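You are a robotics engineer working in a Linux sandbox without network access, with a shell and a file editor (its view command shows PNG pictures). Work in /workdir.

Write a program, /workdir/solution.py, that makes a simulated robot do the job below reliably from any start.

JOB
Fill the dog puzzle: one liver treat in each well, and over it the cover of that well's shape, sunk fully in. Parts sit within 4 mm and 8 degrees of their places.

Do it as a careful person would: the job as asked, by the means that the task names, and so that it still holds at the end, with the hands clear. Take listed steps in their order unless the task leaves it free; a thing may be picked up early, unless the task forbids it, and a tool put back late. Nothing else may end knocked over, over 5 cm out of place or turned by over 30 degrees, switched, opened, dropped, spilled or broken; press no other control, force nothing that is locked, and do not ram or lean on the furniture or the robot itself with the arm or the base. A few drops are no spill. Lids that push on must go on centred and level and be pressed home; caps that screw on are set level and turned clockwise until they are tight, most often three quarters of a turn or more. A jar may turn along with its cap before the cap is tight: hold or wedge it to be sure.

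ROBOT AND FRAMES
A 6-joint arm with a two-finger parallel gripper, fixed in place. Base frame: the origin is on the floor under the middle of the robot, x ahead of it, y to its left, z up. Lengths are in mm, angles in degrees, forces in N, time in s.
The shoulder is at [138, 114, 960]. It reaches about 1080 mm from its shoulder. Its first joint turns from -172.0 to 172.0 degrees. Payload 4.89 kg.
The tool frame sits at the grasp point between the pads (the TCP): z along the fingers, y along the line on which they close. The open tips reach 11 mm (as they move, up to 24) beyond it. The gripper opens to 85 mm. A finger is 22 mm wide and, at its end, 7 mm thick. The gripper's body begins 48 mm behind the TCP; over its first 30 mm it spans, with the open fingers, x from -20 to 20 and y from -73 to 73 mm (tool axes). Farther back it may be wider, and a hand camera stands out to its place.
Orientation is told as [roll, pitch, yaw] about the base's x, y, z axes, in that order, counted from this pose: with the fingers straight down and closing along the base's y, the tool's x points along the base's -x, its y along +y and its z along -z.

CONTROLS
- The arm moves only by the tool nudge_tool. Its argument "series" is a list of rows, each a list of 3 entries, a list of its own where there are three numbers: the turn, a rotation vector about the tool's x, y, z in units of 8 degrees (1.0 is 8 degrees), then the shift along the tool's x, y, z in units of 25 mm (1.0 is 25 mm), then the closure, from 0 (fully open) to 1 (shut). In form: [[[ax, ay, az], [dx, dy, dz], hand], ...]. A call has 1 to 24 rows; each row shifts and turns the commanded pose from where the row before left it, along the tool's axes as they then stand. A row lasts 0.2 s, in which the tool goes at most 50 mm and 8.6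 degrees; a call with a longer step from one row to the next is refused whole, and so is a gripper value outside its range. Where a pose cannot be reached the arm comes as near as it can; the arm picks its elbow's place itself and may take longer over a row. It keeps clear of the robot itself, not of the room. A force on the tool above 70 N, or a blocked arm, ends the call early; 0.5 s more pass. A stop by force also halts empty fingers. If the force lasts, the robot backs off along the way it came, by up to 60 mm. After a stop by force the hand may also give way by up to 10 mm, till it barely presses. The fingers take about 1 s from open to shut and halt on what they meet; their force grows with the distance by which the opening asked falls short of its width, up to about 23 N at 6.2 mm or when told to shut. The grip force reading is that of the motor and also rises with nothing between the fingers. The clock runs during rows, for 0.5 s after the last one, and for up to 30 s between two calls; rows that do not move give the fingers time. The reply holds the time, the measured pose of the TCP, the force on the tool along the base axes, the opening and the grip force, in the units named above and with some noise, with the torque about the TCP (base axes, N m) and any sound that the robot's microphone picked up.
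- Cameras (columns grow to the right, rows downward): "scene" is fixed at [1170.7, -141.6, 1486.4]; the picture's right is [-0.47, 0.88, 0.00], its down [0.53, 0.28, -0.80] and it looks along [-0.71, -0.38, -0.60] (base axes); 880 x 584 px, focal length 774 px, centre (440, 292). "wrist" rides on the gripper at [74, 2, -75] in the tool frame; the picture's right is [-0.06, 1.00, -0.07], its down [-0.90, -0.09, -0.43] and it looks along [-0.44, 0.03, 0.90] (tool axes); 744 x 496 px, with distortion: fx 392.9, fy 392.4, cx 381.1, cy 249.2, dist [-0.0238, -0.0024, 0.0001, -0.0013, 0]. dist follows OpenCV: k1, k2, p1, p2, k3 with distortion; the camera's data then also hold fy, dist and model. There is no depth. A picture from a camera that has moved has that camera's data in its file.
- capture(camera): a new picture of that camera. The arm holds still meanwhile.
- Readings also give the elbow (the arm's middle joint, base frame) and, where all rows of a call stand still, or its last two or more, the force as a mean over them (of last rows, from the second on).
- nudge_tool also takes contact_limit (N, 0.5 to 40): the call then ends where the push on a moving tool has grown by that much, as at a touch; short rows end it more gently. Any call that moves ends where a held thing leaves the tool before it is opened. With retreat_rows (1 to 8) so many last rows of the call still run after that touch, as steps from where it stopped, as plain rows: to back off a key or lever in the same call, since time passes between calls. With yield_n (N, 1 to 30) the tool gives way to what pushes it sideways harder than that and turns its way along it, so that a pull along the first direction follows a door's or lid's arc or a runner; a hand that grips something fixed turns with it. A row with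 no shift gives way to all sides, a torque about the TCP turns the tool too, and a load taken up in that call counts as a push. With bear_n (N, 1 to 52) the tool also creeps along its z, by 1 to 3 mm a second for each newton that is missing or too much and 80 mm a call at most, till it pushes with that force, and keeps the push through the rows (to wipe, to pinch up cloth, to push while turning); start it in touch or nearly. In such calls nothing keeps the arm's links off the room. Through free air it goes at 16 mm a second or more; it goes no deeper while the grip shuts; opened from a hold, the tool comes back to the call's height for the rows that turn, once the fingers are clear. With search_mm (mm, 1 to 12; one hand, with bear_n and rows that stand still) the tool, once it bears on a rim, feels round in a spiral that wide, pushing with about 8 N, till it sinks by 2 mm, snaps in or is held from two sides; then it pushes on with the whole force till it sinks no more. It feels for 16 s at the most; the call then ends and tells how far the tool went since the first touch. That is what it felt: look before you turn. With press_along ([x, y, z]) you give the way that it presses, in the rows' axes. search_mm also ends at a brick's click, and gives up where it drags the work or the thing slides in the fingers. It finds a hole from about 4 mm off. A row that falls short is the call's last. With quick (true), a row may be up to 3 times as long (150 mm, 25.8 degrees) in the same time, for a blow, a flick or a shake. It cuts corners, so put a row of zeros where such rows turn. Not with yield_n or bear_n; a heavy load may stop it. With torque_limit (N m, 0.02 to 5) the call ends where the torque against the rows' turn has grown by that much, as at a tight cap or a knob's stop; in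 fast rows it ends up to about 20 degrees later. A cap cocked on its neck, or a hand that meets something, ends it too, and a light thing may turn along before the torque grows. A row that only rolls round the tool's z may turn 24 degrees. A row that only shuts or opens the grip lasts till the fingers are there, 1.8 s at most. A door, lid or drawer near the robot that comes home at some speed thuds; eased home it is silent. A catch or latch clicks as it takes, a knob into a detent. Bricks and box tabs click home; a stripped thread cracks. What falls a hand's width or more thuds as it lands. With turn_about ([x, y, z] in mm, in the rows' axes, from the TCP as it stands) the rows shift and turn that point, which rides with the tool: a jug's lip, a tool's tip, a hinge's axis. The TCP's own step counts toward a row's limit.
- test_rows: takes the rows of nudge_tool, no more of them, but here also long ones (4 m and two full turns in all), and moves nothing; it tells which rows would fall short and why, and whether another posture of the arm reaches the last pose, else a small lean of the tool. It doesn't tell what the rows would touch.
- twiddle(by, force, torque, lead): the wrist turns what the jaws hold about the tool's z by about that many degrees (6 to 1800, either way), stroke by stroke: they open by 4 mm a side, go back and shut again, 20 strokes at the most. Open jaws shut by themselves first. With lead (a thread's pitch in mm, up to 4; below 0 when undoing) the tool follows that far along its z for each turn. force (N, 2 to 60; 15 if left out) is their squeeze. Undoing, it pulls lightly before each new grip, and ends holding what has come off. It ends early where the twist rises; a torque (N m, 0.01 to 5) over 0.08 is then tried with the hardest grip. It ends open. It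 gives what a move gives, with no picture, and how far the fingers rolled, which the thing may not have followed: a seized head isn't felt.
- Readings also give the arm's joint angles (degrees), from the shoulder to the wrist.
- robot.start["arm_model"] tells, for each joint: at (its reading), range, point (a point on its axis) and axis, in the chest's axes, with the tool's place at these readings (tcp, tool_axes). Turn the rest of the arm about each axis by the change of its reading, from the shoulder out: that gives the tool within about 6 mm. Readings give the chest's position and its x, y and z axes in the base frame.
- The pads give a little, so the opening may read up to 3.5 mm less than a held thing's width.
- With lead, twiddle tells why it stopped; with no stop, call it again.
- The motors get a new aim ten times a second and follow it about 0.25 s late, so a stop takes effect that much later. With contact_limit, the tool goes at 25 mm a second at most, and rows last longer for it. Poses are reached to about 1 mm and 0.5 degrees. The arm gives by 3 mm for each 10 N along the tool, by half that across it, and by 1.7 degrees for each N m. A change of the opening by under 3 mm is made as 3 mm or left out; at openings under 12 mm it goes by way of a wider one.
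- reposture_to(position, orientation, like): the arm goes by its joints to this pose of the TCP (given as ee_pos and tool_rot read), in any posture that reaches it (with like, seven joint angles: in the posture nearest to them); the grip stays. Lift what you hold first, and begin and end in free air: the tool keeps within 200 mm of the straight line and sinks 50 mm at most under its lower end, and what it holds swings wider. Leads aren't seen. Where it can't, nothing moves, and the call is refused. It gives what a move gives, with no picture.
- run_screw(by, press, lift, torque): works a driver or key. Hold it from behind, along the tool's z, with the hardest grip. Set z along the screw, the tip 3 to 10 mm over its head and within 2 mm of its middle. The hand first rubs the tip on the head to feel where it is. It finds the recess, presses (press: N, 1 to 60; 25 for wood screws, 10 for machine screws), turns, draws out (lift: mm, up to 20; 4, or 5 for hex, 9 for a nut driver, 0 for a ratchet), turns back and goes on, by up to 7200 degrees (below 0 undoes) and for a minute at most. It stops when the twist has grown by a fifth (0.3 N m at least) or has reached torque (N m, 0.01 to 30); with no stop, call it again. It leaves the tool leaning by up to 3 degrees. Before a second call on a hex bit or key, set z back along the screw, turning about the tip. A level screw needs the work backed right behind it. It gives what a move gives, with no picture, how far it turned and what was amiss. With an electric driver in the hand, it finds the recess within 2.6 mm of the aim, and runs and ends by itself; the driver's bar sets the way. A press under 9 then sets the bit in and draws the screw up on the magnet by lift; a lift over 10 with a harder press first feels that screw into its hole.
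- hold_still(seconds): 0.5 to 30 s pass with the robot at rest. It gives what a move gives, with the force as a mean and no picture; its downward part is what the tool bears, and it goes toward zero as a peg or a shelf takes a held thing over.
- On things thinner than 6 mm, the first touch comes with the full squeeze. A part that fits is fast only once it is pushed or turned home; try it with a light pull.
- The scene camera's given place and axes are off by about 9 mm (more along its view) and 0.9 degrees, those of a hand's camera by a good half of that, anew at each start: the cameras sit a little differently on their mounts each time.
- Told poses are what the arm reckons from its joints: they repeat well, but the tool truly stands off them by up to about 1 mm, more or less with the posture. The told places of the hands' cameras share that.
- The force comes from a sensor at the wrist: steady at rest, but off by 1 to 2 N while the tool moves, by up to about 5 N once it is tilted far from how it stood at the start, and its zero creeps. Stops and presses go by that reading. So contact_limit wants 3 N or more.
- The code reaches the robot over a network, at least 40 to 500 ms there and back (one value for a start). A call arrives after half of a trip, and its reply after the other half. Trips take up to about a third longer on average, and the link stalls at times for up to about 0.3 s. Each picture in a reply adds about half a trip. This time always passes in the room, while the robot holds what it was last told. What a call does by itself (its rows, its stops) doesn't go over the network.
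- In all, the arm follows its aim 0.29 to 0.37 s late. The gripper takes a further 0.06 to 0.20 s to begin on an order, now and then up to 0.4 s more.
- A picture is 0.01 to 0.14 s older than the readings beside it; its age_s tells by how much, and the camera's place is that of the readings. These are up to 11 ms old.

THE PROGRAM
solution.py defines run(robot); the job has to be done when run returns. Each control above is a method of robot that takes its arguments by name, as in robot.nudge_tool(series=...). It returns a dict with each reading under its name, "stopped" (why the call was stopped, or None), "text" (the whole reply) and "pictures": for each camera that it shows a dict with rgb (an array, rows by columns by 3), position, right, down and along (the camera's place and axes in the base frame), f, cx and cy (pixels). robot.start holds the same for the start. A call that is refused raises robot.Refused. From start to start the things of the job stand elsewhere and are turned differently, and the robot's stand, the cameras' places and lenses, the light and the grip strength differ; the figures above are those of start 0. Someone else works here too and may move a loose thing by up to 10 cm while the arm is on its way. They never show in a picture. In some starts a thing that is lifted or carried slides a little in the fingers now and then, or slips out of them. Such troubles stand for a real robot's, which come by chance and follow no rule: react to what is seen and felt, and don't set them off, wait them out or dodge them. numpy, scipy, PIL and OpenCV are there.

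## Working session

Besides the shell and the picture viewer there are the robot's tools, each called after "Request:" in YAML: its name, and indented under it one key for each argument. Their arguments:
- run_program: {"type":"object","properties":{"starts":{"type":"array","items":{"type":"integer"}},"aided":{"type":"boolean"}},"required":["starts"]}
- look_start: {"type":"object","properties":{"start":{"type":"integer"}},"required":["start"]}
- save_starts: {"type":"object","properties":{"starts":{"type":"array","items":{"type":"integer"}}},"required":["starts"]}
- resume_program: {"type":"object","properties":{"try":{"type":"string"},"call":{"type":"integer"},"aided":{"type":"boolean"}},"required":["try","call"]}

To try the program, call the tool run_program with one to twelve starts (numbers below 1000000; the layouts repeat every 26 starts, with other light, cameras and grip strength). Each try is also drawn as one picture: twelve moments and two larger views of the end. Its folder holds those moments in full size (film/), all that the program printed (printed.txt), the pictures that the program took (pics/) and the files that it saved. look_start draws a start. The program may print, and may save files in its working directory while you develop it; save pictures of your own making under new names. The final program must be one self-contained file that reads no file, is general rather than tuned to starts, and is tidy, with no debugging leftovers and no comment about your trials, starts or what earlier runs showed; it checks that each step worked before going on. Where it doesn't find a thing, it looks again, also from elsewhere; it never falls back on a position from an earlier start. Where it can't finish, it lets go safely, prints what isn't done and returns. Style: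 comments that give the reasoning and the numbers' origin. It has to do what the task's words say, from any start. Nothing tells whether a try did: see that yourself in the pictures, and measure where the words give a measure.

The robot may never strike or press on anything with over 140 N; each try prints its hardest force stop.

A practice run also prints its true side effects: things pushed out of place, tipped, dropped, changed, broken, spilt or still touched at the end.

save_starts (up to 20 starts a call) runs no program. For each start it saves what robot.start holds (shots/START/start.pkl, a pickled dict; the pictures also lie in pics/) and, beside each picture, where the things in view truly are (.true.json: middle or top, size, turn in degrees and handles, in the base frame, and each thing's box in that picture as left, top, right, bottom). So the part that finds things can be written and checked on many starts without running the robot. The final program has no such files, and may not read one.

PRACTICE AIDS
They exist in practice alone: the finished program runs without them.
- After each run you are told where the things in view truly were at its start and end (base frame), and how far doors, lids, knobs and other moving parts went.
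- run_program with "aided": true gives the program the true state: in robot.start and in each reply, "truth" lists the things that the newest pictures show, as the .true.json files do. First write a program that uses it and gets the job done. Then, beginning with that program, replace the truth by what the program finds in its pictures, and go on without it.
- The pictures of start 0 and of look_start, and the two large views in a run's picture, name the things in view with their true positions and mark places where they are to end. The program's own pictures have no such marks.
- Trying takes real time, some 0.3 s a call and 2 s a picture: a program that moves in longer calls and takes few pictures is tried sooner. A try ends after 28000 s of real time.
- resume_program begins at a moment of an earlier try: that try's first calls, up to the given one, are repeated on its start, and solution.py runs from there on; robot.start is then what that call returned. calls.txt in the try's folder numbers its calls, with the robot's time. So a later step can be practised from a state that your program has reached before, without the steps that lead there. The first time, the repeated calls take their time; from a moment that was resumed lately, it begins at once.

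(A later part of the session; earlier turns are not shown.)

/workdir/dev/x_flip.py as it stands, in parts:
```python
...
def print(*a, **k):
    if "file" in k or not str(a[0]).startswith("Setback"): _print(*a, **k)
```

```bash
cd /workdir && cat > /tmp/a.py <<'E'
import glob,re
for f in sorted(glob.glob('runs/0[23]*/log.txt')):
    kind=None; L=open(f).read().splitlines()
    for i,l in enumerate(L):
        w=l.split()
        if len(w)<5: continue
        if w[3]=='part': kind=w[4]
        if w[3]=='shut' and kind=='treat':
            try:
                if float(w[5])>5.5: print(f.split('/')[1], l[:70], '|', L[i-1][:70],'|', L[i+1][:70])
            except: pass
print()
for f in sorted(glob.glob('runs/0[23]*/log.txt')):
    L=open(f).read().splitlines()
    d=None
    for l in L:
        w=l.split()
        if len(w)<5: continue
        if w[3]=='drop': d=l
        if w[3]=='result':
            t=w[-1]
            if t not in('t0','t90','t180','t1','t89','t91','t179'): print(f.split('/')[1], d, l)
E
python3 /tmp/a.py; grep -nE " (shut|STOP|grip|at|high|SETBACK|held|drop|open|result) " runs/037_start2040/log.txt | cut -c1-170 | head -90
```

```text
020_start28   73 c36 p15 shut -0.73 10.00 [0.30 -0.30 -0.30] |   72 c35 p15 shut 2.07 0.00 [0.20 -0.20 -0.40] |   75 c37 p15 deliver house 4.88 <492.6 -590.3 815.3 y91.1 t0.0>
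020_start28  104 c55 p21 shut -0.73 9.90 [0.40 0.00 0.10] |  103 c54 p21 shut 2.47 0.00 [0.10 0.10 0.00] |  106 c56 p21 deliver heart 10.59 <563.5 -592.2 822.4 y1.7 t0.0>
020_start28  133 c74 p27 shut -0.73 9.10 [0.30 -0.20 0.00] |  132 c73 p27 shut 2.47 0.00 [0.30 -0.20 0.00] |  135 c75 p27 deliver bone 5.84 <634.4 -590.6 815.3 y91.6 t0.1>
020_start28  162 c93 p33 shut -0.73 8.90 [0.20 -0.10 0.40] |  161 c92 p33 shut 2.47 0.00 [0.30 -0.30 -0.10] |  164 c94 p33 deliver hexagon 0.07 <491.2 -525.9 816.8 y91.7 t0.1>
020_start28  190 c112 p39 shut -1.03 10.20 [0.30 -0.30 0.30] |  189 c111 p39 shut 2.47 0.00 [0.50 0.20 0.10] |  192 c113 p39 deliver round 1.05 <561.9 -522.7 815.4 y91.6 t0.1>
020_start28  218 c131 p45 shut -0.73 10.90 [0.30 -0.10 0.30] |  217 c130 p45 shut 2.47 0.10 [0.30 -0.10 0.30] |  219 c132 p45 deliver square 1.12 <632.3 -521.4 815.6 y91.6 t0.1>
020_start30   79 c35 p15 shut -0.65 7.90 [-0.40 0.60 1.20] |   78 c34 p15 shut 2.15 0.00 [-0.10 0.60 1.10] |   81 c36 p15 deliver house 2.63 <319.9 -824.2 824.7 y176.2 t0.0>
020_start30  146 c73 p27 shut -0.65 8.20 [0.00 0.30 0.10] |  144 c72 p27 shut 2.15 0.10 [0.00 0.20 0.10] |  147 c74 p27 deliver bone 11.46 <479.5 -834.2 824.8 y86.3 t6.0>
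020_start30  212 c112 p39 shut -0.65 8.40 [0.00 0.40 0.00] |  211 c111 p39 shut 2.15 0.10 [-0.10 0.40 -0.10] |  214 c113 p39 deliver round 0.65 <404.5 -750.8 823.7 y86.3 t0.0>
020_start33   71 c34 p15 shut -0.74 9.40 [0.00 -0.20 0.60] |   69 c33 p15 shut 2.76 0.10 [0.00 -0.50 1.00] |   73 c35 p15 deliver house 1.08 <496.7 -595.2 821.0 y-83.9 t0.0>
020_start33  104 c54 p21 shut -0.74 8.50 [0.40 -0.10 0.20] |  103 c53 p21 shut 2.76 0.10 [0.20 0.10 0.20] |  106 c55 p21 deliver heart 1.07 <569.1 -591.6 822.1 y96.0 t0.1>
020_start33  133 c73 p27 shut -0.74 9.30 [0.40 0.00 0.50] |  132 c72 p27 shut 2.76 0.00 [0.00 0.10 0.70] |  135 c74 p27 deliver bone 0.43 <641.8 -580.0 821.1 y96.1 t0.0>
020_start33  163 c92 p33 shut -0.74 8.80 [0.00 -0.10 0.20] |  162 c91 p33 shut 2.76 0.00 [-0.10 0.10 0.20] |  165 c93 p33 deliver hexagon 0.36 <489.3 -523.7 821.1 y96.0 t0.0>
020_start33  192 c111 p39 shut -0.74 8.60 [-0.30 0.40 0.60] |  190 c110 p39 shut 2.76 0.10 [-0.10 0.40 0.50] |  193 c112 p39 deliver round 0.28 <561.7 -516.1 820.8 y96.1 t0.0>
020_start33  220 c130 p45 shut -0.74 8.50 [-0.10 0.10 0.20] |  218 c129 p45 shut 2.76 0.00 [-0.10 0.80 0.10] |  222 c131 p45 deliver square 0.28 <634.2 -508.5 821.1 y96.0 t0.0>
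020_start33  289 c160 p55 shut -0.44 8.40 [-0.60 0.90 -0.20] |  288 c159 p55 shut 4.76 0.00 [-0.50 0.80 -0.60] |  291 c161 p55 deliver square 0.42 <630.2 -508.6 820.1 y-173.9 t0.0>
020_start34   72 c35 p15 shut -0.59 7.80 [0.40 0.00 -0.40] |   70 c34 p15 shut 2.81 0.10 [0.30 0.30 -0.20] |   74 c36 p15 deliver house 3.67 <370.1 -727.4 825.6 y-12.5 t0.0>
020_start34  163 c92 p33 shut -0.59 5.90 [0.80 0.20 0.50] |  161 c91 p33 shut 2.81 0.00 [0.60 0.00 0.20] |  165 c93 p33 deliver hexagon 0.78 <386.2 -652.3 825.7 y-12.3 t0.1>
020_start34  225 c130 p45 shut -0.59 8.00 [0.40 -0.20 -0.40] |  223 c129 p45 shut 2.81 0.10 [0.20 -0.20 -0.30] |  226 c131 p45 deliver square 3.66 <540.3 -681.3 825.6 y77.7 t0.1>
020_start35  100 c53 p21 shut -0.67 8.30 [-0.20 -1.20 0.00] |   99 c52 p21 shut 2.13 0.10 [-0.10 -1.50 0.00] |  102 c54 p21 deliver heart 3.43 <599.1 -653.7 832.5 y84.7 t6.0>
020_start35  130 c72 p27 shut -0.67 7.80 [0.00 0.10 0.50] |  128 c71 p27 shut 2.93 0.00 [0.30 0.00 0.40] |  132 c73 p27 deliver bone 1.28 <669.9 -657.2 831.2 y84.7 t0.0>
020_start35  162 c91 p33 shut -0.67 8.40 [0.10 -0.40 0.20] |  161 c90 p33 shut 2.93 0.10 [0.40 -0.20 0.10] |  164 c92 p33 deliver hexagon 3.14 <535.3 -574.1 832.2 y84.7 t6.0>
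020_start35  195 c110 p39 shut -0.67 8.30 [-2.20 -0.10 0.70] |  194 c109 p39 shut 2.93 0.00 [-1.80 0.00 0.70] |  197 c111 p39 deliver round 16.16 <602.2 -580.7 833.2 y-5.3 t30.0>
020_start35  229 c129 p45 shut -0.67 8.40 [-0.10 -1.00 -0.40] |  228 c128 p45 shut 2.93 0.10 [-0.10 -0.80 -0.30] |  231 c130 p45 deliver square 2.83 <676.2 -591.1 831.9 y84.7 t6.0>
021_start33   78 c34 p15 shut -0.74 8.90 [0.90 -0.80 0.10] |   76 c33 p15 shut 2.76 0.00 [0.70 -0.80 0.10] |   79 c35 p15 park <729.8 -481.7 804.2 y180.0 t12.0>
022_start33   76 c34 p15 shut -0.72 9.40 [0.50 -0.50 0.60] |   74 c33 p15 shut 2.78 0.10 [0.90 -1.00 0.50] |   77 c35 p15 deliver round 6.36 <556.2 -516.7 821.5 y-173.9 t12.0>
024_start55  206 c98 p35 shut -0.47 6.60 [0.20 -0.80 0.40] |  205 c97 p35 shut 2.33 0.00 [0.10 -1.00 0.20] |  208 c99 p35 deliver bone 2.79 <678.1 -584.8 822.2 y109.3 t0.0>
024_start55  336 c164 p56 shut -0.47 6.10 [-0.70 -0.50 0.90] |  334 c163 p56 shut 2.33 0.10 [-0.60 -0.50 0.80] |  337 c165 p56 deliver round 5.12 <582.3 -539.3 823.1 y-160.5 t0.0>
024_start56   89 c36 p15 shut -0.69 5.60 [0.10 -0.80 -0.80] |   88 c35 p15 shut 2.51 0.10 [0.20 -0.90 -0.60] |   91 c37 p15 deliver house 3.27 <318.2 -824.4 825.9 y176.1 t0.0>
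024_start56  163 c74 p27 shut -0.69 6.20 [-0.30 0.40 -0.40] |  162 c73 p27 shut 2.11 0.10 [0.00 0.40 -0.50] |  165 c75 p27 deliver bone 12.11 <478.6 -834.9 825.7 y86.1 t6.0>
024_start56  239 c112 p39 shut -0.69 5.70 [1.20 -0.30 -1.20] |  238 c111 p39 shut 2.51 0.00 [1.00 -0.40 -1.30] |  241 c113 p39 deliver round 10.32 <404.4 -748.8 827.3 y86.1 t18.0>
024_start57   83 c35 p15 shut -0.58 6.10 [0.10 0.50 0.20] |   82 c34 p15 shut 2.62 0.00 [0.10 0.60 0.10] |   85 c36 p15 deliver house 1.99 <250.5 -840.2 820.9 y-13.4 t0.0>
024_start57  120 c54 p21 shut -0.58 8.90 [0.30 0.30 0.70] |  118 c53 p21 shut 2.22 0.10 [0.30 0.70 0.60] |  122 c55 p21 deliver heart 10.70 <319.6 -857.0 827.7 y-13.6 t0.0>
024_start57  160 c73 p27 shut -0.58 5.80 [-0.20 0.50 0.70] |  158 c72 p27 shut 2.62 0.10 [0.00 0.40 0.60] |  162 c74 p27 deliver bone 10.23 <387.9 -872.7 821.1 y76.5 t6.0>
024_start57  197 c92 p33 shut -0.58 9.00 [-0.40 -0.10 0.00] |  196 c91 p33 shut 2.22 0.10 [-0.30 -0.20 0.00] |  199 c93 p33 deliver hexagon 4.21 <263.6 -772.3 821.1 y166.5 t0.0>
024_start57  276 c132 p45 shut -0.58 9.80 [-0.60 0.50 0.70] |  274 c131 p45 shut 4.92 0.00 [-0.50 0.30 0.70] |  278 c133 p45 deliver square 4.85 <404.5 -802.6 820.4 y76.5 t0.0>
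024_start58   84 c35 p15 shut -0.55 9.20 [0.10 0.50 0.70] |   82 c34 p15 shut 1.95 0.00 [0.10 0.40 1.00] |   86 c36 p15 deliver house 2.60 <472.8 -711.2 818.9 y-162.3 t0.0>
024_start58  119 c54 p21 shut -0.55 9.70 [-0.90 -0.10 0.60] |  118 c53 p21 shut 3.05 0.10 [-0.50 -0.10 0.70] |  121 c55 p21 deliver heart 6.39 <549.2 -686.5 821.2 y107.7 t6.0>
024_start58  148 c73 p27 shut -0.55 7.80 [0.20 0.30 2.00] |  147 c72 p27 shut 2.25 0.00 [-0.10 0.30 1.40] |  150 c74 p27 deliver bone 2.79 <626.7 -663.9 819.0 y107.7 t0.0>
024_start58  180 c92 p33 shut -0.55 8.60 [0.30 -0.60 1.30] |  178 c91 p33 shut 3.05 0.00 [0.20 -0.50 1.50] |  181 c93 p33 deliver hexagon 1.25 <449.3 -636.2 818.6 y-162.3 t0.0>
024_start58  212 c111 p39 shut -0.55 8.90 [0.00 0.30 1.10] |  211 c110 p39 shut 3.05 0.00 [0.00 0.60 1.30] |  214 c112 p39 deliver round 3.05 <526.2 -610.9 819.5 y-162.3 t5.9>
024_start58  245 c130 p45 shut -0.55 9.40 [0.00 0.70 0.90] |  244 c129 p45 shut 3.05 0.00 [0.00 1.10 0.50] |  247 c131 p45 deliver square 5.60 <601.6 -586.3 819.4 y-72.4 t6.0>
024_start61   88 c47 p21 shut -0.67 8.00 [0.20 -1.00 -1.80] |   86 c46 p21 shut 2.53 0.00 [0.20 -0.60 -1.80] |   89 c48 p21 deliver house 17.92 <523.5 -643.1 832.0 y-6.0 t30.0>
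024_start61  124 c66 p27 shut -0.67 8.30 [0.10 0.60 -0.60] |  122 c65 p27 shut 2.83 0.10 [0.00 0.60 -0.70] |  126 c67 p27 deliver heart 10.54 <597.1 -651.6 835.5 y174.1 t6.0>
024_start61  155 c85 p33 shut -0.67 7.70 [-0.10 0.40 -0.60] |  154 c84 p33 shut 2.83 0.00 [0.00 0.10 -1.00] |  157 c86 p33 deliver bone 3.07 <668.9 -657.0 830.5 y84.0 t5.9>
024_start61  188 c104 p39 shut -0.67 8.30 [-0.10 0.80 -0.40] |  187 c103 p39 shut 2.83 0.10 [-0.20 1.00 -0.40] |  190 c105 p39 deliver hexagon 3.94 <535.7 -573.4 830.5 y84.0 t6.0>
024_start61  224 c123 p45 shut -0.67 8.00 [0.20 0.40 -0.40] |  223 c122 p45 shut 2.83 0.00 [0.20 0.00 -0.50] |  226 c124 p45 deliver round 2.89 <605.8 -582.0 830.5 y84.1 t6.0>
024_start61  254 c142 p51 shut -0.67 7.60 [-0.40 0.10 -0.40] |  252 c141 p51 shut 2.83 0.00 [-0.50 -0.10 -0.40] |  256 c143 p51 deliver square 0.67 <676.5 -588.7 829.6 y174.1 t0.0>
024_start62   82 c36 p15 shut -0.76 7.10 [-0.60 0.70 0.80] |   80 c35 p15 shut 2.44 0.10 [-0.60 0.10 0.70] |   84 c37 p15 deliver house 1.96 <516.0 -544.6 813.3 y177.5 t0.0>
024_start62  124 c55 p21 shut -0.76 7.00 [0.40 0.20 0.50] |  122 c54 p21 shut 3.04 0.00 [0.20 0.40 0.30] |  126 c56 p21 deliver heart 10.96 <585.2 -547.0 815.5 y177.7 t18.0>
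024_start62  157 c74 p27 shut -0.46 5.70 [-0.30 0.40 0.50] |  156 c73 p27 shut 2.74 0.10 [-0.40 0.20 0.40] |  159 c75 p27 deliver bone 2.94 <658.9 -549.9 812.1 y87.7 t0.1>
024_start62  193 c94 p33 shut -0.76 8.60 [-0.30 0.10 0.70] |  191 c93 p33 shut 1.84 0.10 [-0.10 0.50 0.40] |  195 c95 p33 deliver hexagon 1.43 <518.1 -474.4 812.3 y-2.3 t0.1>
024_start62  227 c113 p39 shut -0.46 5.70 [0.10 0.40 1.00] |  226 c112 p39 shut 2.74 0.00 [-0.20 0.30 0.60] |  229 c114 p39 deliver round 0.40 <590.7 -476.7 811.7 y87.7 t0.1>
024_start62  325 c159 p54 shut -0.46 6.00 [-0.60 0.20 0.90] |  324 c158 p54 shut 2.44 0.10 [-0.60 -0.10 0.90] |  327 c160 p54 deliver square 4.73 <661.7 -479.6 812.1 y-92.5 t0.1>
025_start53  153 c77 p31 shut -0.83 6.90 [0.30 -0.20 0.80] |  152 c76 p31 shut 1.97 0.10 [0.30 -0.40 0.30] |  155 c78 p31 deliver heart 3.95 <670.7 -626.9 825.3 y98.8 t0.1>
025_start53  186 c96 p37 shut -0.83 8.00 [0.20 -0.30 0.20] |  184 c95 p37 shut 2.67 0.00 [0.20 -0.30 0.30] |  187 c97 p37 SHOVED
025_start53  257 c128 p48 shut -0.83 8.20 [0.30 -0.40 0.20] |  256 c127 p48 shut 2.67 0.00 [0.20 -0.60 0.50] |  259 c129 p48 deliver bone 5.76 <744.1 -613.8 825.5 y98.9 t6.0>
025_start53  292 c147 p54 shut -0.83 8.00 [-0.30 -0.40 0.50] |  290 c146 p54 shut 2.67 0.00 [0.10 -0.30 0.60] |  294 c148 p54 deliver hexagon 1.51 <584.7 -564.4 824.3 y-171.2 t0.1>
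025_start53  325 c166 p60 shut -0.83 7.60 [0.20 -0.10 0.30] |  324 c165 p60 shut 2.67 0.00 [0.50 0.00 0.30] |  327 c167 p60 deliver round 7.16 <658.6 -549.0 825.5 y-81.2 t0.1>
025_start53  356 c185 p66 shut -0.83 6.70 [0.50 0.10 0.50] |  354 c184 p66 shut 2.67 0.10 [0.40 0.20 0.50] |  357 c186 p66 deliver square 4.55 <732.7 -537.3 824.2 y-81.1 t0.1>
025_start63  750 c385 p163 shut -0.52 5.70 [1.20 0.30 0.70] |  749 c384 p163 shut 2.68 0.00 [1.10 -0.20 0.50] |  752 c386 p163 deliver round 5.55 <458.1 -573.1 823.3 y72.8 t0.1>
027_start105  171 c91 p33 shut -0.75 5.70 [0.20 0.10 1.00] |  170 c90 p33 shut 1.95 0.00 [0.40 0.00 0.80] |  173 c92 p33 deliver hexagon 2.13 <585.0 -565.5 823.4 y98.7 t0.1>
027_start107  108 c55 p21 shut -0.39 5.60 [0.20 -0.30 0.60] |  106 c54 p21 shut 2.41 0.10 [0.20 -0.20 0.20] |  109 c56 p21 deliver heart 2.93 <606.2 -610.0 824.1 y-160.4 t0.0>
027_start107  144 c74 p27 shut -0.39 6.00 [0.10 -0.50 0.20] |  142 c73 p27 shut 2.01 0.20 [-0.10 -0.10 0.40] |  145 c75 p27 deliver bone 8.50 <676.9 -583.0 825.0 y109.6 t12.0>
027_start107  242 c131 p45 shut -0.89 6.70 [0.00 -0.10 -0.30] |  241 c130 p45 shut 2.01 0.10 [0.10 0.10 -0.50] |  244 c132 p45 deliver square 4.40 <651.9 -514.7 823.8 y109.6 t6.1>
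027_start193   96 c47 p21 shut -0.49 6.00 [0.10 0.40 0.30] |   95 c46 p21 shut 2.31 0.10 [0.00 0.50 -0.10] |   98 c48 p21 deliver house 2.07 <371.0 -623.3 823.5 y73.3 t0.0>
027_start193  131 c66 p27 shut -0.89 8.70 [0.10 -0.60 0.60] |  130 c65 p27 shut 3.11 0.10 [-0.10 -0.50 0.80] |  133 c67 p27 deliver heart 4.67 <435.9 -645.6 823.2 y73.3 t0.0>
027_start193  164 c85 p33 shut -0.89 9.40 [-0.10 0.60 0.30] |  163 c84 p33 shut 2.71 0.00 [-0.10 0.60 0.30] |  166 c86 p33 deliver bone 0.99 <503.7 -662.2 823.2 y73.3 t0.0>
027_start193  198 c104 p39 shut -0.89 9.80 [0.20 -0.10 0.50] |  196 c103 p39 shut 2.71 0.00 [0.30 0.00 0.30] |  200 c105 p39 deliver hexagon 5.63 <390.7 -553.7 823.9 y73.3 t0.1>
027_start193  236 c124 p45 shut -0.49 6.10 [-0.20 0.30 1.00] |  234 c123 p45 shut 5.51 0.00 [-0.10 -0.10 0.60] |  238 c125 p45 deliver round 6.90 <458.4 -576.3 823.8 y-16.7 t6.1>
027_start193  280 c143 p51 shut -0.89 9.90 [-0.40 1.10 -0.20] |  278 c142 p51 shut 1.91 0.10 [-0.40 1.40 0.10] |  282 c144 p51 deliver square 15.76 <520.5 -595.2 825.0 y163.3 t30.0>
028_start52  171 c73 p27 shut -0.86 5.70 [0.00 0.60 1.30] |  170 c72 p27 shut 2.04 0.10 [-0.20 0.60 1.00] |  173 c74 p27 deliver bone 8.76 <541.4 -650.4 825.9 y-86.4 t0.0>
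028_start54  206 c110 p39 shut -0.72 5.80 [0.60 0.70 1.30] |  205 c109 p39 shut 2.28 0.00 [0.50 0.70 1.30] |  208 c111 p39 deliver round 0.50 <562.9 -523.7 815.4 y91.3 t0.1>
028_start59   92 c36 p15 shut -0.85 7.00 [-0.30 -0.20 0.50] |   90 c35 p15 shut 2.45 0.00 [-0.30 -0.40 0.80] |   93 c37 p15 deliver house 12.53 <494.6 -595.7 824.7 y-174.0 t18.0>
028_start59  122 c55 p21 shut -0.85 8.80 [-0.10 0.60 0.60] |  121 c54 p21 shut 2.95 0.00 [-0.30 0.80 0.50] |  124 c56 p21 deliver heart 7.04 <569.0 -586.2 824.0 y-84.0 t6.0>
028_start59  185 c94 p33 shut -0.85 9.70 [-0.20 0.90 0.20] |  183 c93 p33 shut 2.05 0.10 [0.00 1.00 0.10] |  187 c95 p33 deliver hexagon 0.78 <489.3 -523.6 821.6 y96.0 t0.0>
028_start59  246 c126 p45 shut -0.85 6.60 [-0.10 0.20 -0.10] |  245 c125 p45 shut 2.45 0.10 [0.10 0.20 0.00] |  248 c127 p45 deliver round 2.56 <561.2 -516.4 821.6 y6.0 t0.1>
028_start59  275 c145 p51 shut -0.85 9.40 [-0.20 0.50 0.00] |  274 c144 p51 shut 2.05 0.20 [-0.10 0.20 0.10] |  277 c146 p51 deliver square 0.92 <633.9 -508.8 821.4 y96.0 t0.1>
028_start63  123 c66 p27 shut -0.51 6.20 [0.50 0.50 0.40] |  122 c65 p27 shut 1.89 0.10 [0.60 0.30 0.30] |  125 c67 p27 deliver heart 6.14 <435.3 -646.4 824.0 y72.5 t0.0>
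028_start63  216 c119 p42 shut -0.51 6.10 [0.20 -0.10 0.30] |  215 c118 p42 shut 2.29 0.10 [-0.10 -0.10 0.10] |  218 c120 p42 deliver hexagon 4.89 <391.7 -551.6 824.6 y72.7 t0.1>
028_start63  243 c133 p45 shut -0.51 5.60 [0.00 0.50 0.90] |  242 c132 p45 shut 1.89 0.10 [0.10 0.10 1.20] |  244 c134 p45 deliver hexagon 3.60 <390.6 -555.2 824.8 y72.7 t6.0>
028_start63  270 c147 p48 shut -0.51 5.90 [0.60 0.00 0.60] |  269 c146 p48 shut 1.89 0.00 [0.60 0.00 0.30] |  272 c148 p48 deliver hexagon 4.06 <390.7 -555.0 825.2 y72.7 t6.0>
028_start63  341 c186 p59 shut -0.51 6.10 [1.00 0.60 0.30] |  340 c185 p59 shut 5.09 0.10 [0.80 1.10 0.60] |  343 c187 p59 deliver round 5.13 <454.0 -575.7 823.9 y-17.3 t0.1>
028_start64  128 c66 p27 shut -0.43 6.90 [0.00 -0.20 0.70] |  126 c65 p27 shut 2.37 0.10 [0.20 -0.40 0.50] |  130 c67 p27 deliver heart 7.84 <461.3 -723.6 831.8 y-97.1 t0.1>
028_start64  250 c137 p51 shut -0.43 6.90 [0.10 -0.40 0.70] |  249 c136 p51 shut 2.37 0.10 [0.20 -0.20 0.50] |  252 c138 p51 deliver hexagon 1.76 <398.9 -641.1 830.8 y-97.0 t0.2>
028_start64  302 c156 p57 shut -0.43 7.40 [-0.40 -1.40 0.80] |  300 c155 p57 shut 2.97 0.00 [-0.20 -1.50 1.10] |  304 c157 p57 deliver round 14.55 <466.9 -649.1 832.8 y173.0 t30.1>
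028_start64  345 c176 p63 shut -0.43 7.20 [0.10 -0.50 0.80] |  343 c175 p63 shut 4.77 0.10 [0.00 0.00 0.60] |  347 c177 p63 deliver square 11.07 <542.0 -656.1 832.5 y82.9 t11.9>
029_start28  202 c109 p35 shut -2.83 11.10 [-0.20 -0.10 -0.30] |  201 c108 p35 shut 2.47 0.10 [-0.20 0.00 -0.60] |  204 c110 p35 deliver bone 3.04 <633.8 -591.0 816.0 y91.2 t0.0>
031_start1016   90 c40 p15 shut -1.70 7.30 [-0.20 0.20 -0.20] |   89 c39 p15 shut 2.50 0.10 [-0.20 0.00 -0.20] |   92 c41 p15 deliver house 1.33 <493.6 -595.1 815.8 y-178.8 t0.0>
031_start1016  213 c114 p35 shut -0.90 20.10 [0.00 -0.30 0.30] |  212 c113 p35 shut 2.50 0.10 [0.00 0.10 0.20] |  214 c115 p35 STOP stopped in row 2: the held thing left the tool; the
031_start1016  259 c138 p43 shut -0.90 13.30 [-0.10 0.40 1.30] |  258 c137 p43 shut 2.50 0.10 [0.20 0.50 1.30] |  260 c139 p43 STOP stopped in row 2: the held thing left the tool; the
031_start1016  375 c206 p63 shut -2.50 9.70 [-0.20 -0.10 -0.20] |  374 c205 p63 shut 2.90 0.10 [-0.40 -0.10 -0.20] |  377 c207 p63 deliver round 2.57 <563.2 -523.5 815.6 y91.2 t0.1>
031_start1016  412 c231 p69 shut -2.50 8.70 [0.30 0.30 0.50] |  411 c230 p69 shut 2.50 0.10 [0.30 0.10 0.40] |  414 c232 p69 deliver square 0.67 <633.4 -522.9 815.0 y91.2 t0.1>
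031_start1018  121 c56 p21 shut -0.99 17.60 [0.30 -0.10 0.10] |  120 c55 p21 shut 2.91 0.10 [0.60 -0.40 0.00] |  122 c57 p21 STOP stopped in row 3: the held thing left the tool; the 
031_start1018  298 c146 p49 shut -0.79 5.80 [0.60 -0.50 1.00] |  296 c145 p49 shut 2.51 0.10 [0.20 -0.20 0.70] |  299 c147 p49 deliver hexagon 1.71 <324.3 -745.9 824.9 y176.1 t0.0>
031_start1018  364 c190 p61 shut -0.99 18.00 [0.10 -0.90 0.60] |  363 c189 p61 shut 2.91 0.10 [-0.20 -1.60 0.60] |  365 c191 p61 STOP stopped in row 3: the held thing left the tool; the
031_start1019  274 c153 p51 shut -0.60 5.80 [-0.30 0.80 0.90] |  272 c152 p51 shut 5.40 0.00 [-0.40 1.10 0.40] |  275 c154 p51 deliver square 4.11 <404.9 -800.7 819.1 y76.7 t0.1>
031_start1020   88 c34 p15 shut -2.90 35.20 [0.50 0.30 0.50] |   87 c33 p15 shut 2.80 0.00 [0.60 0.40 0.50] |   89 c35 p15 STOP stopped in row 1: the held thing left the tool; the 
031_start1020  258 c122 p41 shut -3.20 10.50 [0.50 0.20 0.10] |  257 c121 p41 shut 2.30 0.20 [0.40 0.00 0.10] |  260 c123 p41 deliver hexagon 1.64 <448.3 -635.2 818.5 y17.8 t0.1>
031_start111  336 c143 p49 shut -2.47 6.50 [0.30 0.10 0.60] |  335 c142 p49 shut 2.33 0.00 [0.50 0.10 0.40] |  338 c144 p49 deliver hexagon 0.45 <488.9 -524.1 821.8 y6.1 t0.1>
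031_start111  420 c192 p61 shut -2.77 6.70 [-0.20 -0.20 0.30] |  419 c191 p61 shut 2.33 0.00 [-0.30 -0.20 0.30] |  422 c193 p61 deliver square 0.98 <633.7 -508.5 821.7 y96.1 t0.1>
034_start1021  172 c76 p27 shut -0.87 5.70 [0.20 -0.20 0.70] |  171 c75 p27 shut 2.43 0.10 [-0.20 -0.40 0.20] |  174 c77 p27 deliver bone 1.35 <641.6 -581.6 822.6 y96.1 t0.1>
034_start1021  212 c103 p33 shut -2.67 8.20 [0.10 0.10 0.70] |  211 c102 p33 shut 2.73 0.10 [0.30 0.60 0.60] |  214 c104 p33 deliver hexagon 1.02 <488.0 -525.0 822.0 y96.1 t0.0>
034_start1025  148 c75 p27 shut -0.41 5.80 [0.60 0.10 -0.30] |  147 c74 p27 shut 2.29 0.10 [0.80 0.00 -0.30] |  150 c76 p27 deliver bone 1.21 <503.4 -663.5 823.6 y72.7 t0.0>
035_start1019  286 c160 p49 shut -0.60 5.90 [-0.10 1.30 0.70] |  285 c159 p49 shut 2.20 0.00 [-0.10 0.90 0.80] |  287 c161 p49 park <497.3 -752.4 805.7 y-100.0 t0.0>
035_start1019  493 c294 p85 shut -0.60 6.00 [-0.30 1.60 0.40] |  492 c293 p85 shut 2.60 0.00 [-0.20 1.20 0.30] |  494 c295 p85 park <108.7 -832.2 805.5 y-160.0 t3.0>
035_start1021 1097 c697 p147 shut -1.47 5.60 [0.10 -0.20 0.30] | 1096 c696 p147 shut 2.43 0.20 [0.30 -0.10 0.20] | 1098 c698 p147 park <384.9 -622.5 808.1 y80.0 t6.0>
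035_start1021 1782 c1148 p241 shut -2.07 27.80 [0.20 -0.20 -0.10] | 1781 c1147 p241 shut 2.73 0.10 [0.20 -0.40 -0.30] | 1783 c1149 p241 STOP stopped in row 2: the held thing left the tool; t
037_start2028  164 c69 p27 shut -1.46 25.10 [-0.50 -0.30 1.50] |  163 c68 p27 shut 2.84 0.10 [-0.30 -0.40 1.10] |  165 c70 p27 STOP stopped in row 2: the held thing left the tool; the 
037_start2040  156 c65 p21 shut -2.11 5.90 [-0.20 0.00 0.50] |  155 c64 p21 shut 2.69 0.00 [0.00 0.20 0.30] |  158 c66 p21 deliver heart 4.51 <460.4 -719.2 830.1 y-97.2 t6.0>

020_start33  298 c166 p57 drop <-0.2 0.3 18.5 y180.0 t0.1>  304 c171 p59 result TRUE [-1.00 -1.00 14.00] dy-5 t143
024_start55  399 c194 p65 drop <-0.4 0.1 12.3 y-179.7 t0.1>  405 c199 p67 result TRUE [0.50 -0.30 3.40] dy-2 t20
028_start63  197 c106 p38 drop <-0.0 -0.4 7.9 y90.1 t0.2>  203 c111 p40 result TRUE [-0.30 -0.70 2.30] dy-1 t17
029_start110  205 c107 p37 drop <-0.3 0.8 8.9 y-179.9 t0.2>  210 c112 p39 result TRUE [0.50 -0.10 3.90] dy2 t19
034_start1021  112 c41 p17 drop <-0.8 0.3 12.0 y180.0 t0.1>  118 c46 p19 result TRUE [1.00 0.70 2.80] dy3 t19
034_start1025  225 c119 p41 drop <-0.1 0.1 12.0 y-89.9 t0.1>  231 c124 p43 result TRUE [-0.10 -0.50 3.70] dy3 t20
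037_start2040  303 c132 p43 drop <0.3 0.7 7.5 y90.1 t0.1>  311 c137 p45 result TRUE [0.80 -0.70 4.30] dy-2 t20
037_start2040  411 c175 p57 drop <0.3 -0.4 7.5 y-90.1 t0.3>  418 c180 p59 result TRUE [0.90 -1.10 4.20] dy2 t20
7:  94 c33 p15 grip 0.00 15.31 <432.4 -571.6 815.7 y-87.3 t0.0> [-68.25 37.48 90.18 127.66 90.00 -160.99] 0.00
8:  99 c34 p15 at [0.07 0.10 -0.04] [0.10 0.10 0.06]
9: 101 c35 p15 shut 2.69 0.10 [0.20 -0.10 0.30]
10: 102 c36 p15 shut -0.11 2.80 [0.30 -0.10 0.20]
11: 104 c37 p15 shut 2.69 0.10 [0.50 -0.20 0.40]
12: 106 c38 p15 shut -0.51 5.40 [0.20 -0.30 0.40]
14: 110 c41 p16 held 0.92 [-0.26 -0.00 -0.07] [-0.00 0.01 0.00] TRUE [0.60 0.30 1.10] dy0 t0 0.19 14.80
17: 114 c43 p17 held 0.79 [0.02 -0.00 0.10] [-0.00 -0.03 -0.00] TRUE [1.00 -0.40 1.00] dy0 t0 0.46 14.80
19: 118 c44 p17 drop <-0.4 0.5 7.7 y-90.0 t0.3>
20: 120 c45 p17 open 2.29 0.00
23: 125 c49 p19 result TRUE [1.80 -1.70 1.40] dy-1 t0
26: 135 c54 p21 grip 3.00 15.31 <416.5 -511.9 803.7 y-107.2 t6.0> [-65.99 31.85 104.68 141.05 93.95 -138.95] 0.00
27: 140 c55 p21 high 1.08
28: 142 c56 p21 at [-0.34 -0.42 0.08] [0.03 0.09 0.29]
29: 143 c57 p21 shut 2.29 0.00 [-0.20 0.00 0.40]
30: 146 c58 p21 STOP stopped in row 1: the held thing left the tool; the commanded pose is now the measured one [416.20 -512.40 803.90] 15.60
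31: 147 c59 p21 shut -1.31 0.00 [0.20 -0.10 0.30]
32: 149 c60 p21 shut 2.69 0.20 [-0.10 0.30 0.40]
33: 150 c61 p21 shut -1.71 1.10 [-0.10 0.30 0.40]
34: 152 c62 p21 shut 3.09 0.00 [-0.20 0.30 0.30]
35: 153 c63 p21 shut -2.11 2.60 [0.00 0.30 0.40]
36: 155 c64 p21 shut 2.69 0.00 [0.00 0.20 0.30]
37: 156 c65 p21 shut -2.11 5.90 [-0.20 0.00 0.50]
39: 161 c68 p22 held 0.90 [-0.14 -0.00 0.06] [-0.00 -0.06 0.00] TRUE [1.10 -0.70 1.00] dy0 t0 0.09 13.20
42: 164 c70 p23 held 0.71 [0.04 -0.00 0.08] [-0.00 -0.03 0.00] TRUE [1.10 -0.50 1.30] dy0 t0 0.05 13.20
44: 169 c71 p23 drop <-0.6 -0.0 8.1 y-89.8 t0.1>
45: 170 c72 p23 open 1.49 0.10
48: 176 c76 p25 result TRUE [2.70 0.30 1.20] dy0 t0
51: 184 c81 p27 grip 0.00 15.31 <476.7 -520.3 804.2 y-92.9 t0.0> [-62.91 36.78 93.63 130.41 90.00 -150.05] 0.00
52: 190 c82 p27 at [0.32 -0.22 -0.39] [0.00 -0.00 -0.44]
53: 191 c83 p27 shut 2.29 0.10 [0.20 0.30 0.60]
54: 193 c84 p27 shut -0.51 3.30 [0.30 0.40 1.00]
55: 195 c85 p27 STOP stopped in row 5: the held thing left the tool; the commanded pose is now the measured one [476.80 -520.40 862.80] 13.60
56: 195 c85 p27 SETBACK stopped in row 5: the held thing left the tool 13.60
61: 242 c104 p35 grip 0.00 15.31 <448.3 -513.6 803.9 y-113.7 t0.0> [-64.93 34.46 97.98 132.44 90.00 -131.27] 0.00
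62: 248 c105 p35 at [0.09 -0.10 -0.87] [0.10 -0.26 -0.34]
63: 250 c106 p35 shut 2.69 0.00 [0.10 0.00 0.40]
64: 252 c107 p35 shut -0.51 2.90 [0.30 0.10 0.40]
66: 257 c110 p36 held 0.96 [-0.01 -0.00 0.20] [-0.00 -0.06 0.00] TRUE [0.90 0.20 0.90] dy0 t90 0.24 14.80
69: 260 c112 p37 held 0.85 [-0.02 -0.00 0.14] [-0.00 -0.05 0.00] TRUE [0.60 0.40 1.00] dy0 t90 0.20 14.80
71: 264 c113 p37 drop <-0.1 -0.1 7.6 y-90.0 t0.2>
72: 266 c114 p37 open 2.29 0.00
75: 271 c118 p39 result TRUE [-0.60 -0.80 1.30] dy-8 t90
78: 280 c123 p41 grip 0.00 15.31 <479.0 -586.9 815.6 y-83.5 t0.0> [-65.19 41.83 82.14 123.97 90.00 -161.68] 5.53
79: 285 c124 p41 at [0.00 -0.19 0.15] [0.08 0.21 0.01]
80: 287 c125 p41 shut 2.29 0.10 [0.30 0.10 0.50]
81: 289 c126 p41 shut -0.51 3.60 [0.10 0.10 1.00]
83: 296 c129 p42 held 0.84 [-0.45 0.00 -0.40] [0.00 0.10 -0.00] TRUE [0.00 -0.70 0.90] dy0 t0 0.19 14.80
86: 299 c131 p43 held 0.89 [0.09 -0.00 0.11] [-0.00 -0.03 0.00] TRUE [0.60 -0.70 0.10] dy0 t0 0.15 14.80
88: 303 c132 p43 drop <0.3 0.7 7.5 y90.1 t0.1>
89: 306 c133 p43 open 2.29 0.00
92: 311 c137 p45 result TRUE [0.80 -0.70 4.30] dy-2 t20
95: 324 c142 p47 grip 4.80 15.31 <336.6 -511.6 803.7 y124.7 t6.0> [-75.83 27.02 113.82 146.46 87.90 -20.46] 28.71
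96: 331 c143 p47 at [0.06 -0.26 0.07] [0.14 -0.03 -0.13]
97: 333 c144 p47 shut 2.29 0.20 [-0.30 -0.40 0.50]
98: 335 c145 p47 shut -0.51 3.10 [-0.20 -0.30 0.50]
100: 340 c147 p47 STOP stopped in row 8: the held thing left the tool; the commanded pose is now the measured one [487.00 -627.70 915.90] 13.60
101: 340 c147 p47 SETBACK stopped in row 8: the held thing left the tool 13.60
106: 390 c166 p55 grip 0.00 15.31 <343.3 -531.1 816.0 y-112.5 t0.0> [-74.79 29.01 105.25 134.26 90.00 -142.31] 0.00
107: 395 c167 p55 at [-0.39 0.23 -0.34] [0.22 0.01 -0.12]
108: 397 c168 p55 shut 2.69 0.00 [0.00 -0.10 0.40]
109: 399 c169 p55 shut -0.51 3.60 [0.00 -0.10 0.70]
111: 404 c172 p56 held 0.95 [-0.06 -0.00 0.18] [-0.00 -0.06 0.00] TRUE [0.50 -0.20 0.40] dy0 t0 0.34 14.80
114: 407 c174 p57 held 0.80 [0.02 -0.00 0.13] [-0.00 -0.04 0.00] TRUE [0.60 0.20 0.70] dy0 t1 0.26 14.80
116: 411 c175 p57 drop <0.3 -0.4 7.5 y-90.1 t0.3>
117: 413 c176 p57 open 2.29 0.10
120: 418 c180 p59 result TRUE [0.90 -1.10 4.20] dy2 t20
123: 433 c185 p61 grip 14.40 15.31 <728.8 -554.3 803.3 y-149.5 t18.0> [-53.54 60.35 50.59 112.88 72.10 -83.72] 0.00
124: 441 c186 p61 high 0.77
125: 442 c187 p61 at [0.02 0.25 -0.43] [0.06 0.27 -0.13]
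126: 444 c188 p61 shut 2.29 0.10 [-1.10 0.10 0.00]
127: 446 c189 p61 shut -0.51 3.20 [-0.90 -0.20 0.10]
129: 451 c192 p62 held 0.95 [-0.14 -0.04 0.11] [-0.00 0.08 -0.00] TRUE [0.50 -0.30 0.80] dy-0 t18 18.14 14.80
132: 454 c194 p63 held 0.93 [-0.02 -0.03 0.10] [-0.00 0.03 -0.00] TRUE [0.50 0.10 1.10] dy0 t1 0.15 14.80
134: 459 c195 p63 drop <-0.4 0.2 10.1 y-179.8 t0.1>
135: 460 c196 p63 open 1.49 0.10
138: 466 c200 p65 result TRUE [1.60 1.10 1.30] dy3 t0
141: 478 c205 p67 grip 14.40 15.31 <318.9 -822.3 808.1 y72.2 t17.9> [-79.00 55.78 62.81 134.28 98.74 27.60] 0.00
142: 485 c206 p67 at [0.08 0.56 -0.65] [0.24 -0.24 0.02]
143: 486 c207 p67 shut -0.11 37.80 [-0.40 -0.50 0.40]
145: 494 c210 p68 held 0.71 [-0.45 -0.05 0.85] [0.09 1.83 -0.54] TRUE [0.90 -0.00 -0.20] dy-1 t18 19.78 15.20
148: 497 c212 p69 held 0.64 [-0.02 -0.03 0.14] [0.02 0.24 -0.17] TRUE [0.10 -0.50 0.70] dy-1 t0 2.26 15.20
151: 503 c214 p69 open 8.29 0.10
155: 518 c221 p72 grip 9.60 15.31 <736.8 -678.9 807.1 y136.0 t13.1> [-53.67 74.00 24.30 111.22 87.88 -9.46] 4.92
156: 524 c222 p72 at [-0.85 0.34 0.81] [0.10 0.02 0.27]
157: 526 c223 p72 shut -0.11 37.90 [-1.00 -0.50 0.10]
159: 531 c226 p73 held 0.72 [0.02 -0.21 0.57] [-0.02 1.05 -0.20] TRUE [0.70 0.10 0.70] dy-0 t11 11.34 15.20
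162: 535 c228 p74 held 0.72 [-0.03 0.06 -0.03] [0.24 0.51 2.69] TRUE [0.40 -0.10 0.60] dy-0 t1 2.00 14.80
165: 541 c230 p74 open 8.29 0.10
169: 554 c236 p77 grip -0.00 15.31 <243.4 -494.0 812.8 y-65.3 t16.6> [-82.61 21.21 128.71 166.08 93.73 163.21] 0.00
```

```bash
cd /workdir && cat > dev/t_events.py <<'E'
import glob,re,sys,numpy as np
for f in sorted(glob.glob('/workdir/runs/0[2-9]*/log.txt')):
    name=f.split('/')[3]
    if name<sys.argv[1]: continue
    kind=None; L=open(f).read().splitlines()
    n=an=slip=cslip=0; cur=None; dz=[]; W=0; F=0; seqs=[]
    for i,l in enumerate(L):
        w=l.split()
        if len(w)<5: continue
        if w[3]=='part':
            kind=w[4]
            m=re.search(r'TRUE \[(\S+) (\S+) (\S+)\]',l)
            if m and kind=='treat' and abs(float(m[3]))<4: dz.append(float(m[3]))
        if w[3]=='grip':
            cur=[]; seqs.append((kind,cur)); W=float(w[5]) if kind=='treat' and not W else W
        if w[3]=='shut' and cur is not None:
            cur.append((float(w[4]),float(w[5])))
            if kind!='treat': F=float(w[5])
        if w[3]=='STOP' and 'left the tool' in l:
            if L[i+1].split()[3]=='shut': cur.append('S')
            elif kind=='treat': slip+=1
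            else: cslip+=1
        if 'has slid' in l: slip+=0.1
    t=[c for k,c in seqs if k=='treat' and c]
    odd=[c for c in t if 'S' in c or any((o<-1.25 or o>1 or fo>12) for o,fo in [x for x in c if x!='S'][1::2])]
    print(name[:3],name[9:],'n',len(t),'odd',len(odd),'slips',round(slip,1),cslip,'dz %.1f'%np.median(dz or [0]),'W',W,'F',F)
E
python3 dev/t_events.py 024 | paste - - | column -t -s$'\t'; sed -n 1,60p src/10_shapes.py
```

```text
# ----------------------------------------------------------------------------------------------
# The toy. Its measures were taken from close-up pictures and hold for a tray of 240 x 160 mm;
# the whole set comes a few percent larger or smaller, which the program measures as its scale.
# Outlines are signed distances (negative inside), about the middle of a well's pit.
# ----------------------------------------------------------------------------------------------
TRAY_HALF = np.array([120.0, 80.0])
TRAY_HEIGHT = 33.0
RECESS = 7.8        # depth of the shaped step on which a cover rests
PIT_FLOOR = 28.0    # depth, from the tray's top, of the pit that takes the treat
PLAY = 1.15         # between a cover and the wall of its well
PLATE = 12.0        # thickness of a cover without its knob
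KNOB_TOP = 30.0
KNOB_RADIUS = 7.65
KNOB_CHAMFER = 2.65
CUBE = 15.5         # edge of a treat, as its outline shows in a picture
CUBE_ROUNDING = 2.25
GRIP = 16.0         # width of a treat, and of a knob, between the pads
BOARD = 12.0        # the board under the tray (not part of the set, so never scaled)

TREAT = "treat"
# The covers in the leaflet's order, with the middle of each well in the tray's frame.
WELLS = {"house": (75, 37), "heart": (0, 37), "bone": (-75, 37),
         "hexagon": (75, -37), "round": (0, -37), "square": (-75, -37)}
# The turn after which a shape looks the same (for the disc: the step in which turns are tried).
PERIOD = {"house": 360, "heart": 360, "bone": 180, "hexagon": 60, "round": 15, "square": 90,
          TREAT: 90}


def polygon(x, y, corners):
    corners = np.array(corners, float)
    distance, inside = np.inf, True
    for a, b in zip(corners, np.roll(corners, -1, 0)):
        e, u, v = b - a, x - a[0], y - a[1]
        t = np.clip((u * e[0] + v * e[1]) / (e @ e), 0, 1)
        distance = np.minimum(distance, np.hypot(u - t * e[0], v - t * e[1]))
        inside = inside & (e[0] * v > e[1] * u)
    return np.where(inside, -distance, distance)


def ring(count):
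    """Unit vectors evenly round the z axis."""
    a = np.arange(count) * 2 * np.pi / count
    return np.column_stack([np.cos(a), np.sin(a), 0 * a])


def rounded_box(x, y, half_x, half_y, radius):
    u, v = abs(x) - half_x + radius, abs(y) - half_y + radius
    return np.hypot(np.maximum(u, 0), np.maximum(v, 0)) + np.minimum(np.maximum(u, v), 0) - radius


def heart(x, y):
    """Each half is the hull of a lobe and the rounded tip."""
    lobe, lobe_radius, tip, tip_radius = np.array([11.9, 7.9]), 16.6, np.array([0, -23.5]), 4.8
    length, e = np.linalg.norm(tip - lobe), unit(tip - lobe)
    slope = (lobe_radius - tip_radius) / length
    x, y = abs(x) - lobe[0], y - lobe[1]
    u, v = x * e[0] + y * e[1], abs(x * e[1] - y * e[0])
    t = np.clip(u - v * slope / np.sqrt(1 - slope ** 2), 0, length)
    return np.hypot(u - t, v) - lobe_radius + slope * tbash: column: command not found
```

```bash
cd /workdir && for r in 027_start105 028_start52 029_start28 031_start1016 034_start1021; do echo $r; grep -hE "^SQUEEZE|depth = |depth=" runs/$r/solution.py | cut -c1-110; done; cat dev/t_show.py; ls runs/037_start2028/pics | sed -n '50,56p;128,136p'
```

```text
027_start105
    depth = np.maximum(X[:, 2:], 1)
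    def on_tray(self, x, y, depth=0.0):
        depth = (6 if deep or askew or aside else 3.5) + 4 * min(1, abs(lean) / 30)
SQUEEZE = 2.3           # mm by which a treat is gripped: 4 to 5 N, below the 7 N that dent food
028_start52
    depth = np.maximum(X[:, 2:], 1)
    def on_tray(self, x, y, depth=0.0):
        depth = (6 if deep or askew or aside else 3.5) + 4 * min(1, abs(lean) / 30)
SQUEEZE = 2.3           # mm by which a treat is gripped: 4 to 5 N, below the 7 N that dent food
029_start28
    depth = np.maximum(X[:, 2:], 1)
    def on_tray(self, x, y, depth=0.0):
        depth = (6 if deep or askew or aside else 3.5) + 4 * min(1, abs(lean) / 30)
SQUEEZES = (1.4, 2.2, 3.0, 4.5)     # mm under a treat's width; each gives 2 to 4.5 N
031_start1016
    depth = np.maximum(X[:, 2:], 1)
    def on_tray(self, x, y, depth=0.0):
        depth = (6 if deep or askew or aside else 3.5) + 4 * min(1, abs(lean) / 30)
SQUEEZES = (1.4, 2.2, 3.0, 4.5)     # mm under a treat's width; each gives 2 to 4.5 N
034_start1021
    depth = np.maximum(X[:, 2:], 1)
    def on_tray(self, x, y, depth=0.0):
        depth = (6 if deep or askew or aside else 3.5) + 4 * min(1, abs(lean) / 30)
SQUEEZES = (1.4, 2.2, 3.0, 4.5)     # mm under a treat's width; each gives 2 to 4.5 N
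from lib import *
ims=[]
for a in sys.argv[1:]:
    r,ns=a.split(':'); K,b,get=loadrun(r)
    for n in ns.split(','):
        p,v=get(int(n)); im=cv2.resize(draw(p,v,[]),None,fx=.66,fy=.66,interpolation=cv2.INTER_AREA); cv2.putText(im,r+' '+n,(5,15),0,.5,(0,255,255)); ims.append(im)
sheet(ims,3)
069_wrist.png
074_wrist.json
074_wrist.png
076_wrist.json
076_wrist.png
080_wrist.json
080_wrist.png
207_wrist.png
209_wrist.json
209_wrist.png
213_wrist.json
213_wrist.png
215_wrist.json
215_wrist.png
218_wrist.json
218_wrist.png
```

```bash
cd /workdir && python3 dev/t_events.py 027 | paste - - ; sed -n 60,174p src/10_shapes.py | grep -n -iE "pit" 
```

```text
027 105 n 6 odd 0 slips 0 0 dz 0.6 W 15.95 F 22.8	027 107 n 6 odd 0 slips 0 0 dz -1.1 W 15.99 F 26.5
027 132 n 6 odd 0 slips 0 0 dz 0.6 W 14.98 F 23.6	027 193 n 6 odd 0 slips 0 0 dz 0.8 W 14.89 F 42.0
028 52 n 6 odd 0 slips 0 0 dz -0.1 W 17.16 F 23.5	028 54 n 6 odd 0 slips 0 0 dz 0.5 W 15.02 F 33.0
028 59 n 6 odd 0 slips 1 0 dz 0.5 W 15.55 F 41.7	028 60 n 8 odd 1 slips 1 0 dz -0.6 W 16.7 F 19.8
028 63 n 10 odd 0 slips 0.4 0 dz -0.1 W 14.91 F 22.6	028 64 n 7 odd 1 slips 0 0 dz -0.5 W 15.33 F 34.7
029 108 n 6 odd 0 slips 0 0 dz -0.6 W 17.11 F 39.6	029 109 n 6 odd 0 slips 0 0 dz -0.4 W 15.0 F 21.5
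029 110 n 7 odd 1 slips 0 0 dz -0.3 W 17.24 F 39.5	029 113 n 6 odd 0 slips 0 1 dz -0.3 W 15.07 F 30.9
029 28 n 8 odd 3 slips 0 1 dz -0.2 W 15.03 F 43.6	029 57 n 6 odd 0 slips 0 0 dz -1.4 W 15.0 F 42.1
030 109 n 6 odd 0 slips 0 0 dz -0.4 W 15.0 F 22.3	030 111 n 6 odd 1 slips 0 0 dz 0.8 W 15.57 F 41.8
030 115 n 6 odd 0 slips 0 0 dz -0.2 W 14.92 F 32.0	030 28 n 6 odd 0 slips 0 0 dz 0.1 W 15.01 F 43.4
031 1014 n 7 odd 1 slips 0 0 dz -0.1 W 17.14 F 24.1	031 1015 n 6 odd 0 slips 0 0 dz 0.3 W 15.97 F 33.0
031 1016 n 9 odd 7 slips 2 0 dz 0.4 W 15.0 F 30.5	031 1017 n 6 odd 0 slips 0 0 dz -1.3 W 16.04 F 27.9
031 1018 n 9 odd 4 slips 3 0 dz 0.0 W 17.09 F 34.2	031 1019 n 6 odd 0 slips 0 0 dz 0.2 W 15.0 F 33.9
031 1020 n 7 odd 2 slips 1 0 dz 0.0 W 17.2 F 44.8	031 111 n 7 odd 4 slips 2 0 dz 0.2 W 15.57 F 41.9
034 1021 n 6 odd 2 slips 0 0 dz -0.2 W 15.57 F 32.8	034 1022 n 6 odd 0 slips 0 0 dz -0.8 W 16.69 F 23.8
034 1023 n 6 odd 0 slips 0 0 dz 0.2 W 15.07 F 24.8	034 1024 n 6 odd 0 slips 0 0 dz 0.5 W 15.24 F 28.1
034 1025 n 6 odd 0 slips 0 0 dz 0.2 W 14.91 F 32.5	034 1026 n 7 odd 1 slips 0 0 dz 0.0 W 15.34 F 22.7
035 1019 n 7 odd 1 slips 9 0 dz 0.3 W 15.0 F 0	035 1021 n 12 odd 9 slips 13 0 dz 0.2 W 15.57 F 0
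035 1023 n 1 odd 0 slips 0 0 dz 0.3 W 15.07 F 0	036 1017 n 1 odd 0 slips 1 0 dz -1.4 W 16.02 F 0
036 1022 n 1 odd 0 slips 1 0 dz -0.9 W 16.68 F 0	036 1023 n 2 odd 0 slips 0 0 dz 0.1 W 15.08 F 0
037 2028 n 7 odd 2 slips 1 0 dz -0.2 W 17.16 F 38.6	037 2030 n 7 odd 3 slips 0 0 dz 0.2 W 15.01 F 24.0
037 2031 n 6 odd 0 slips 0 0 dz -0.1 W 16.04 F 34.7	037 2033 n 7 odd 1 slips 0 0 dz 0.5 W 15.0 F 22.0
037 2037 n 6 odd 0 slips 0 0 dz -0.3 W 15.09 F 41.7	037 2040 n 8 odd 1 slips 2 0 dz 0.9 W 15.31 F 37.8
35:PIT = Outline(lambda x, y: polygon(x, y, 13.6 * ring(12)[:, :2]))
56:            pit = PIT.points - RECESS * UP
57:            seen = rim.distance(toward(pit, eye - middle, 0)) < -1
59:                       (pit[seen] + middle, PIT.tangents[seen])]
```

```bash
cd /workdir/dev && python3 t_show.py 037_start2028:27,65,66,67,68,70 2>&1 | tail -3
```

```text
(no output)
```

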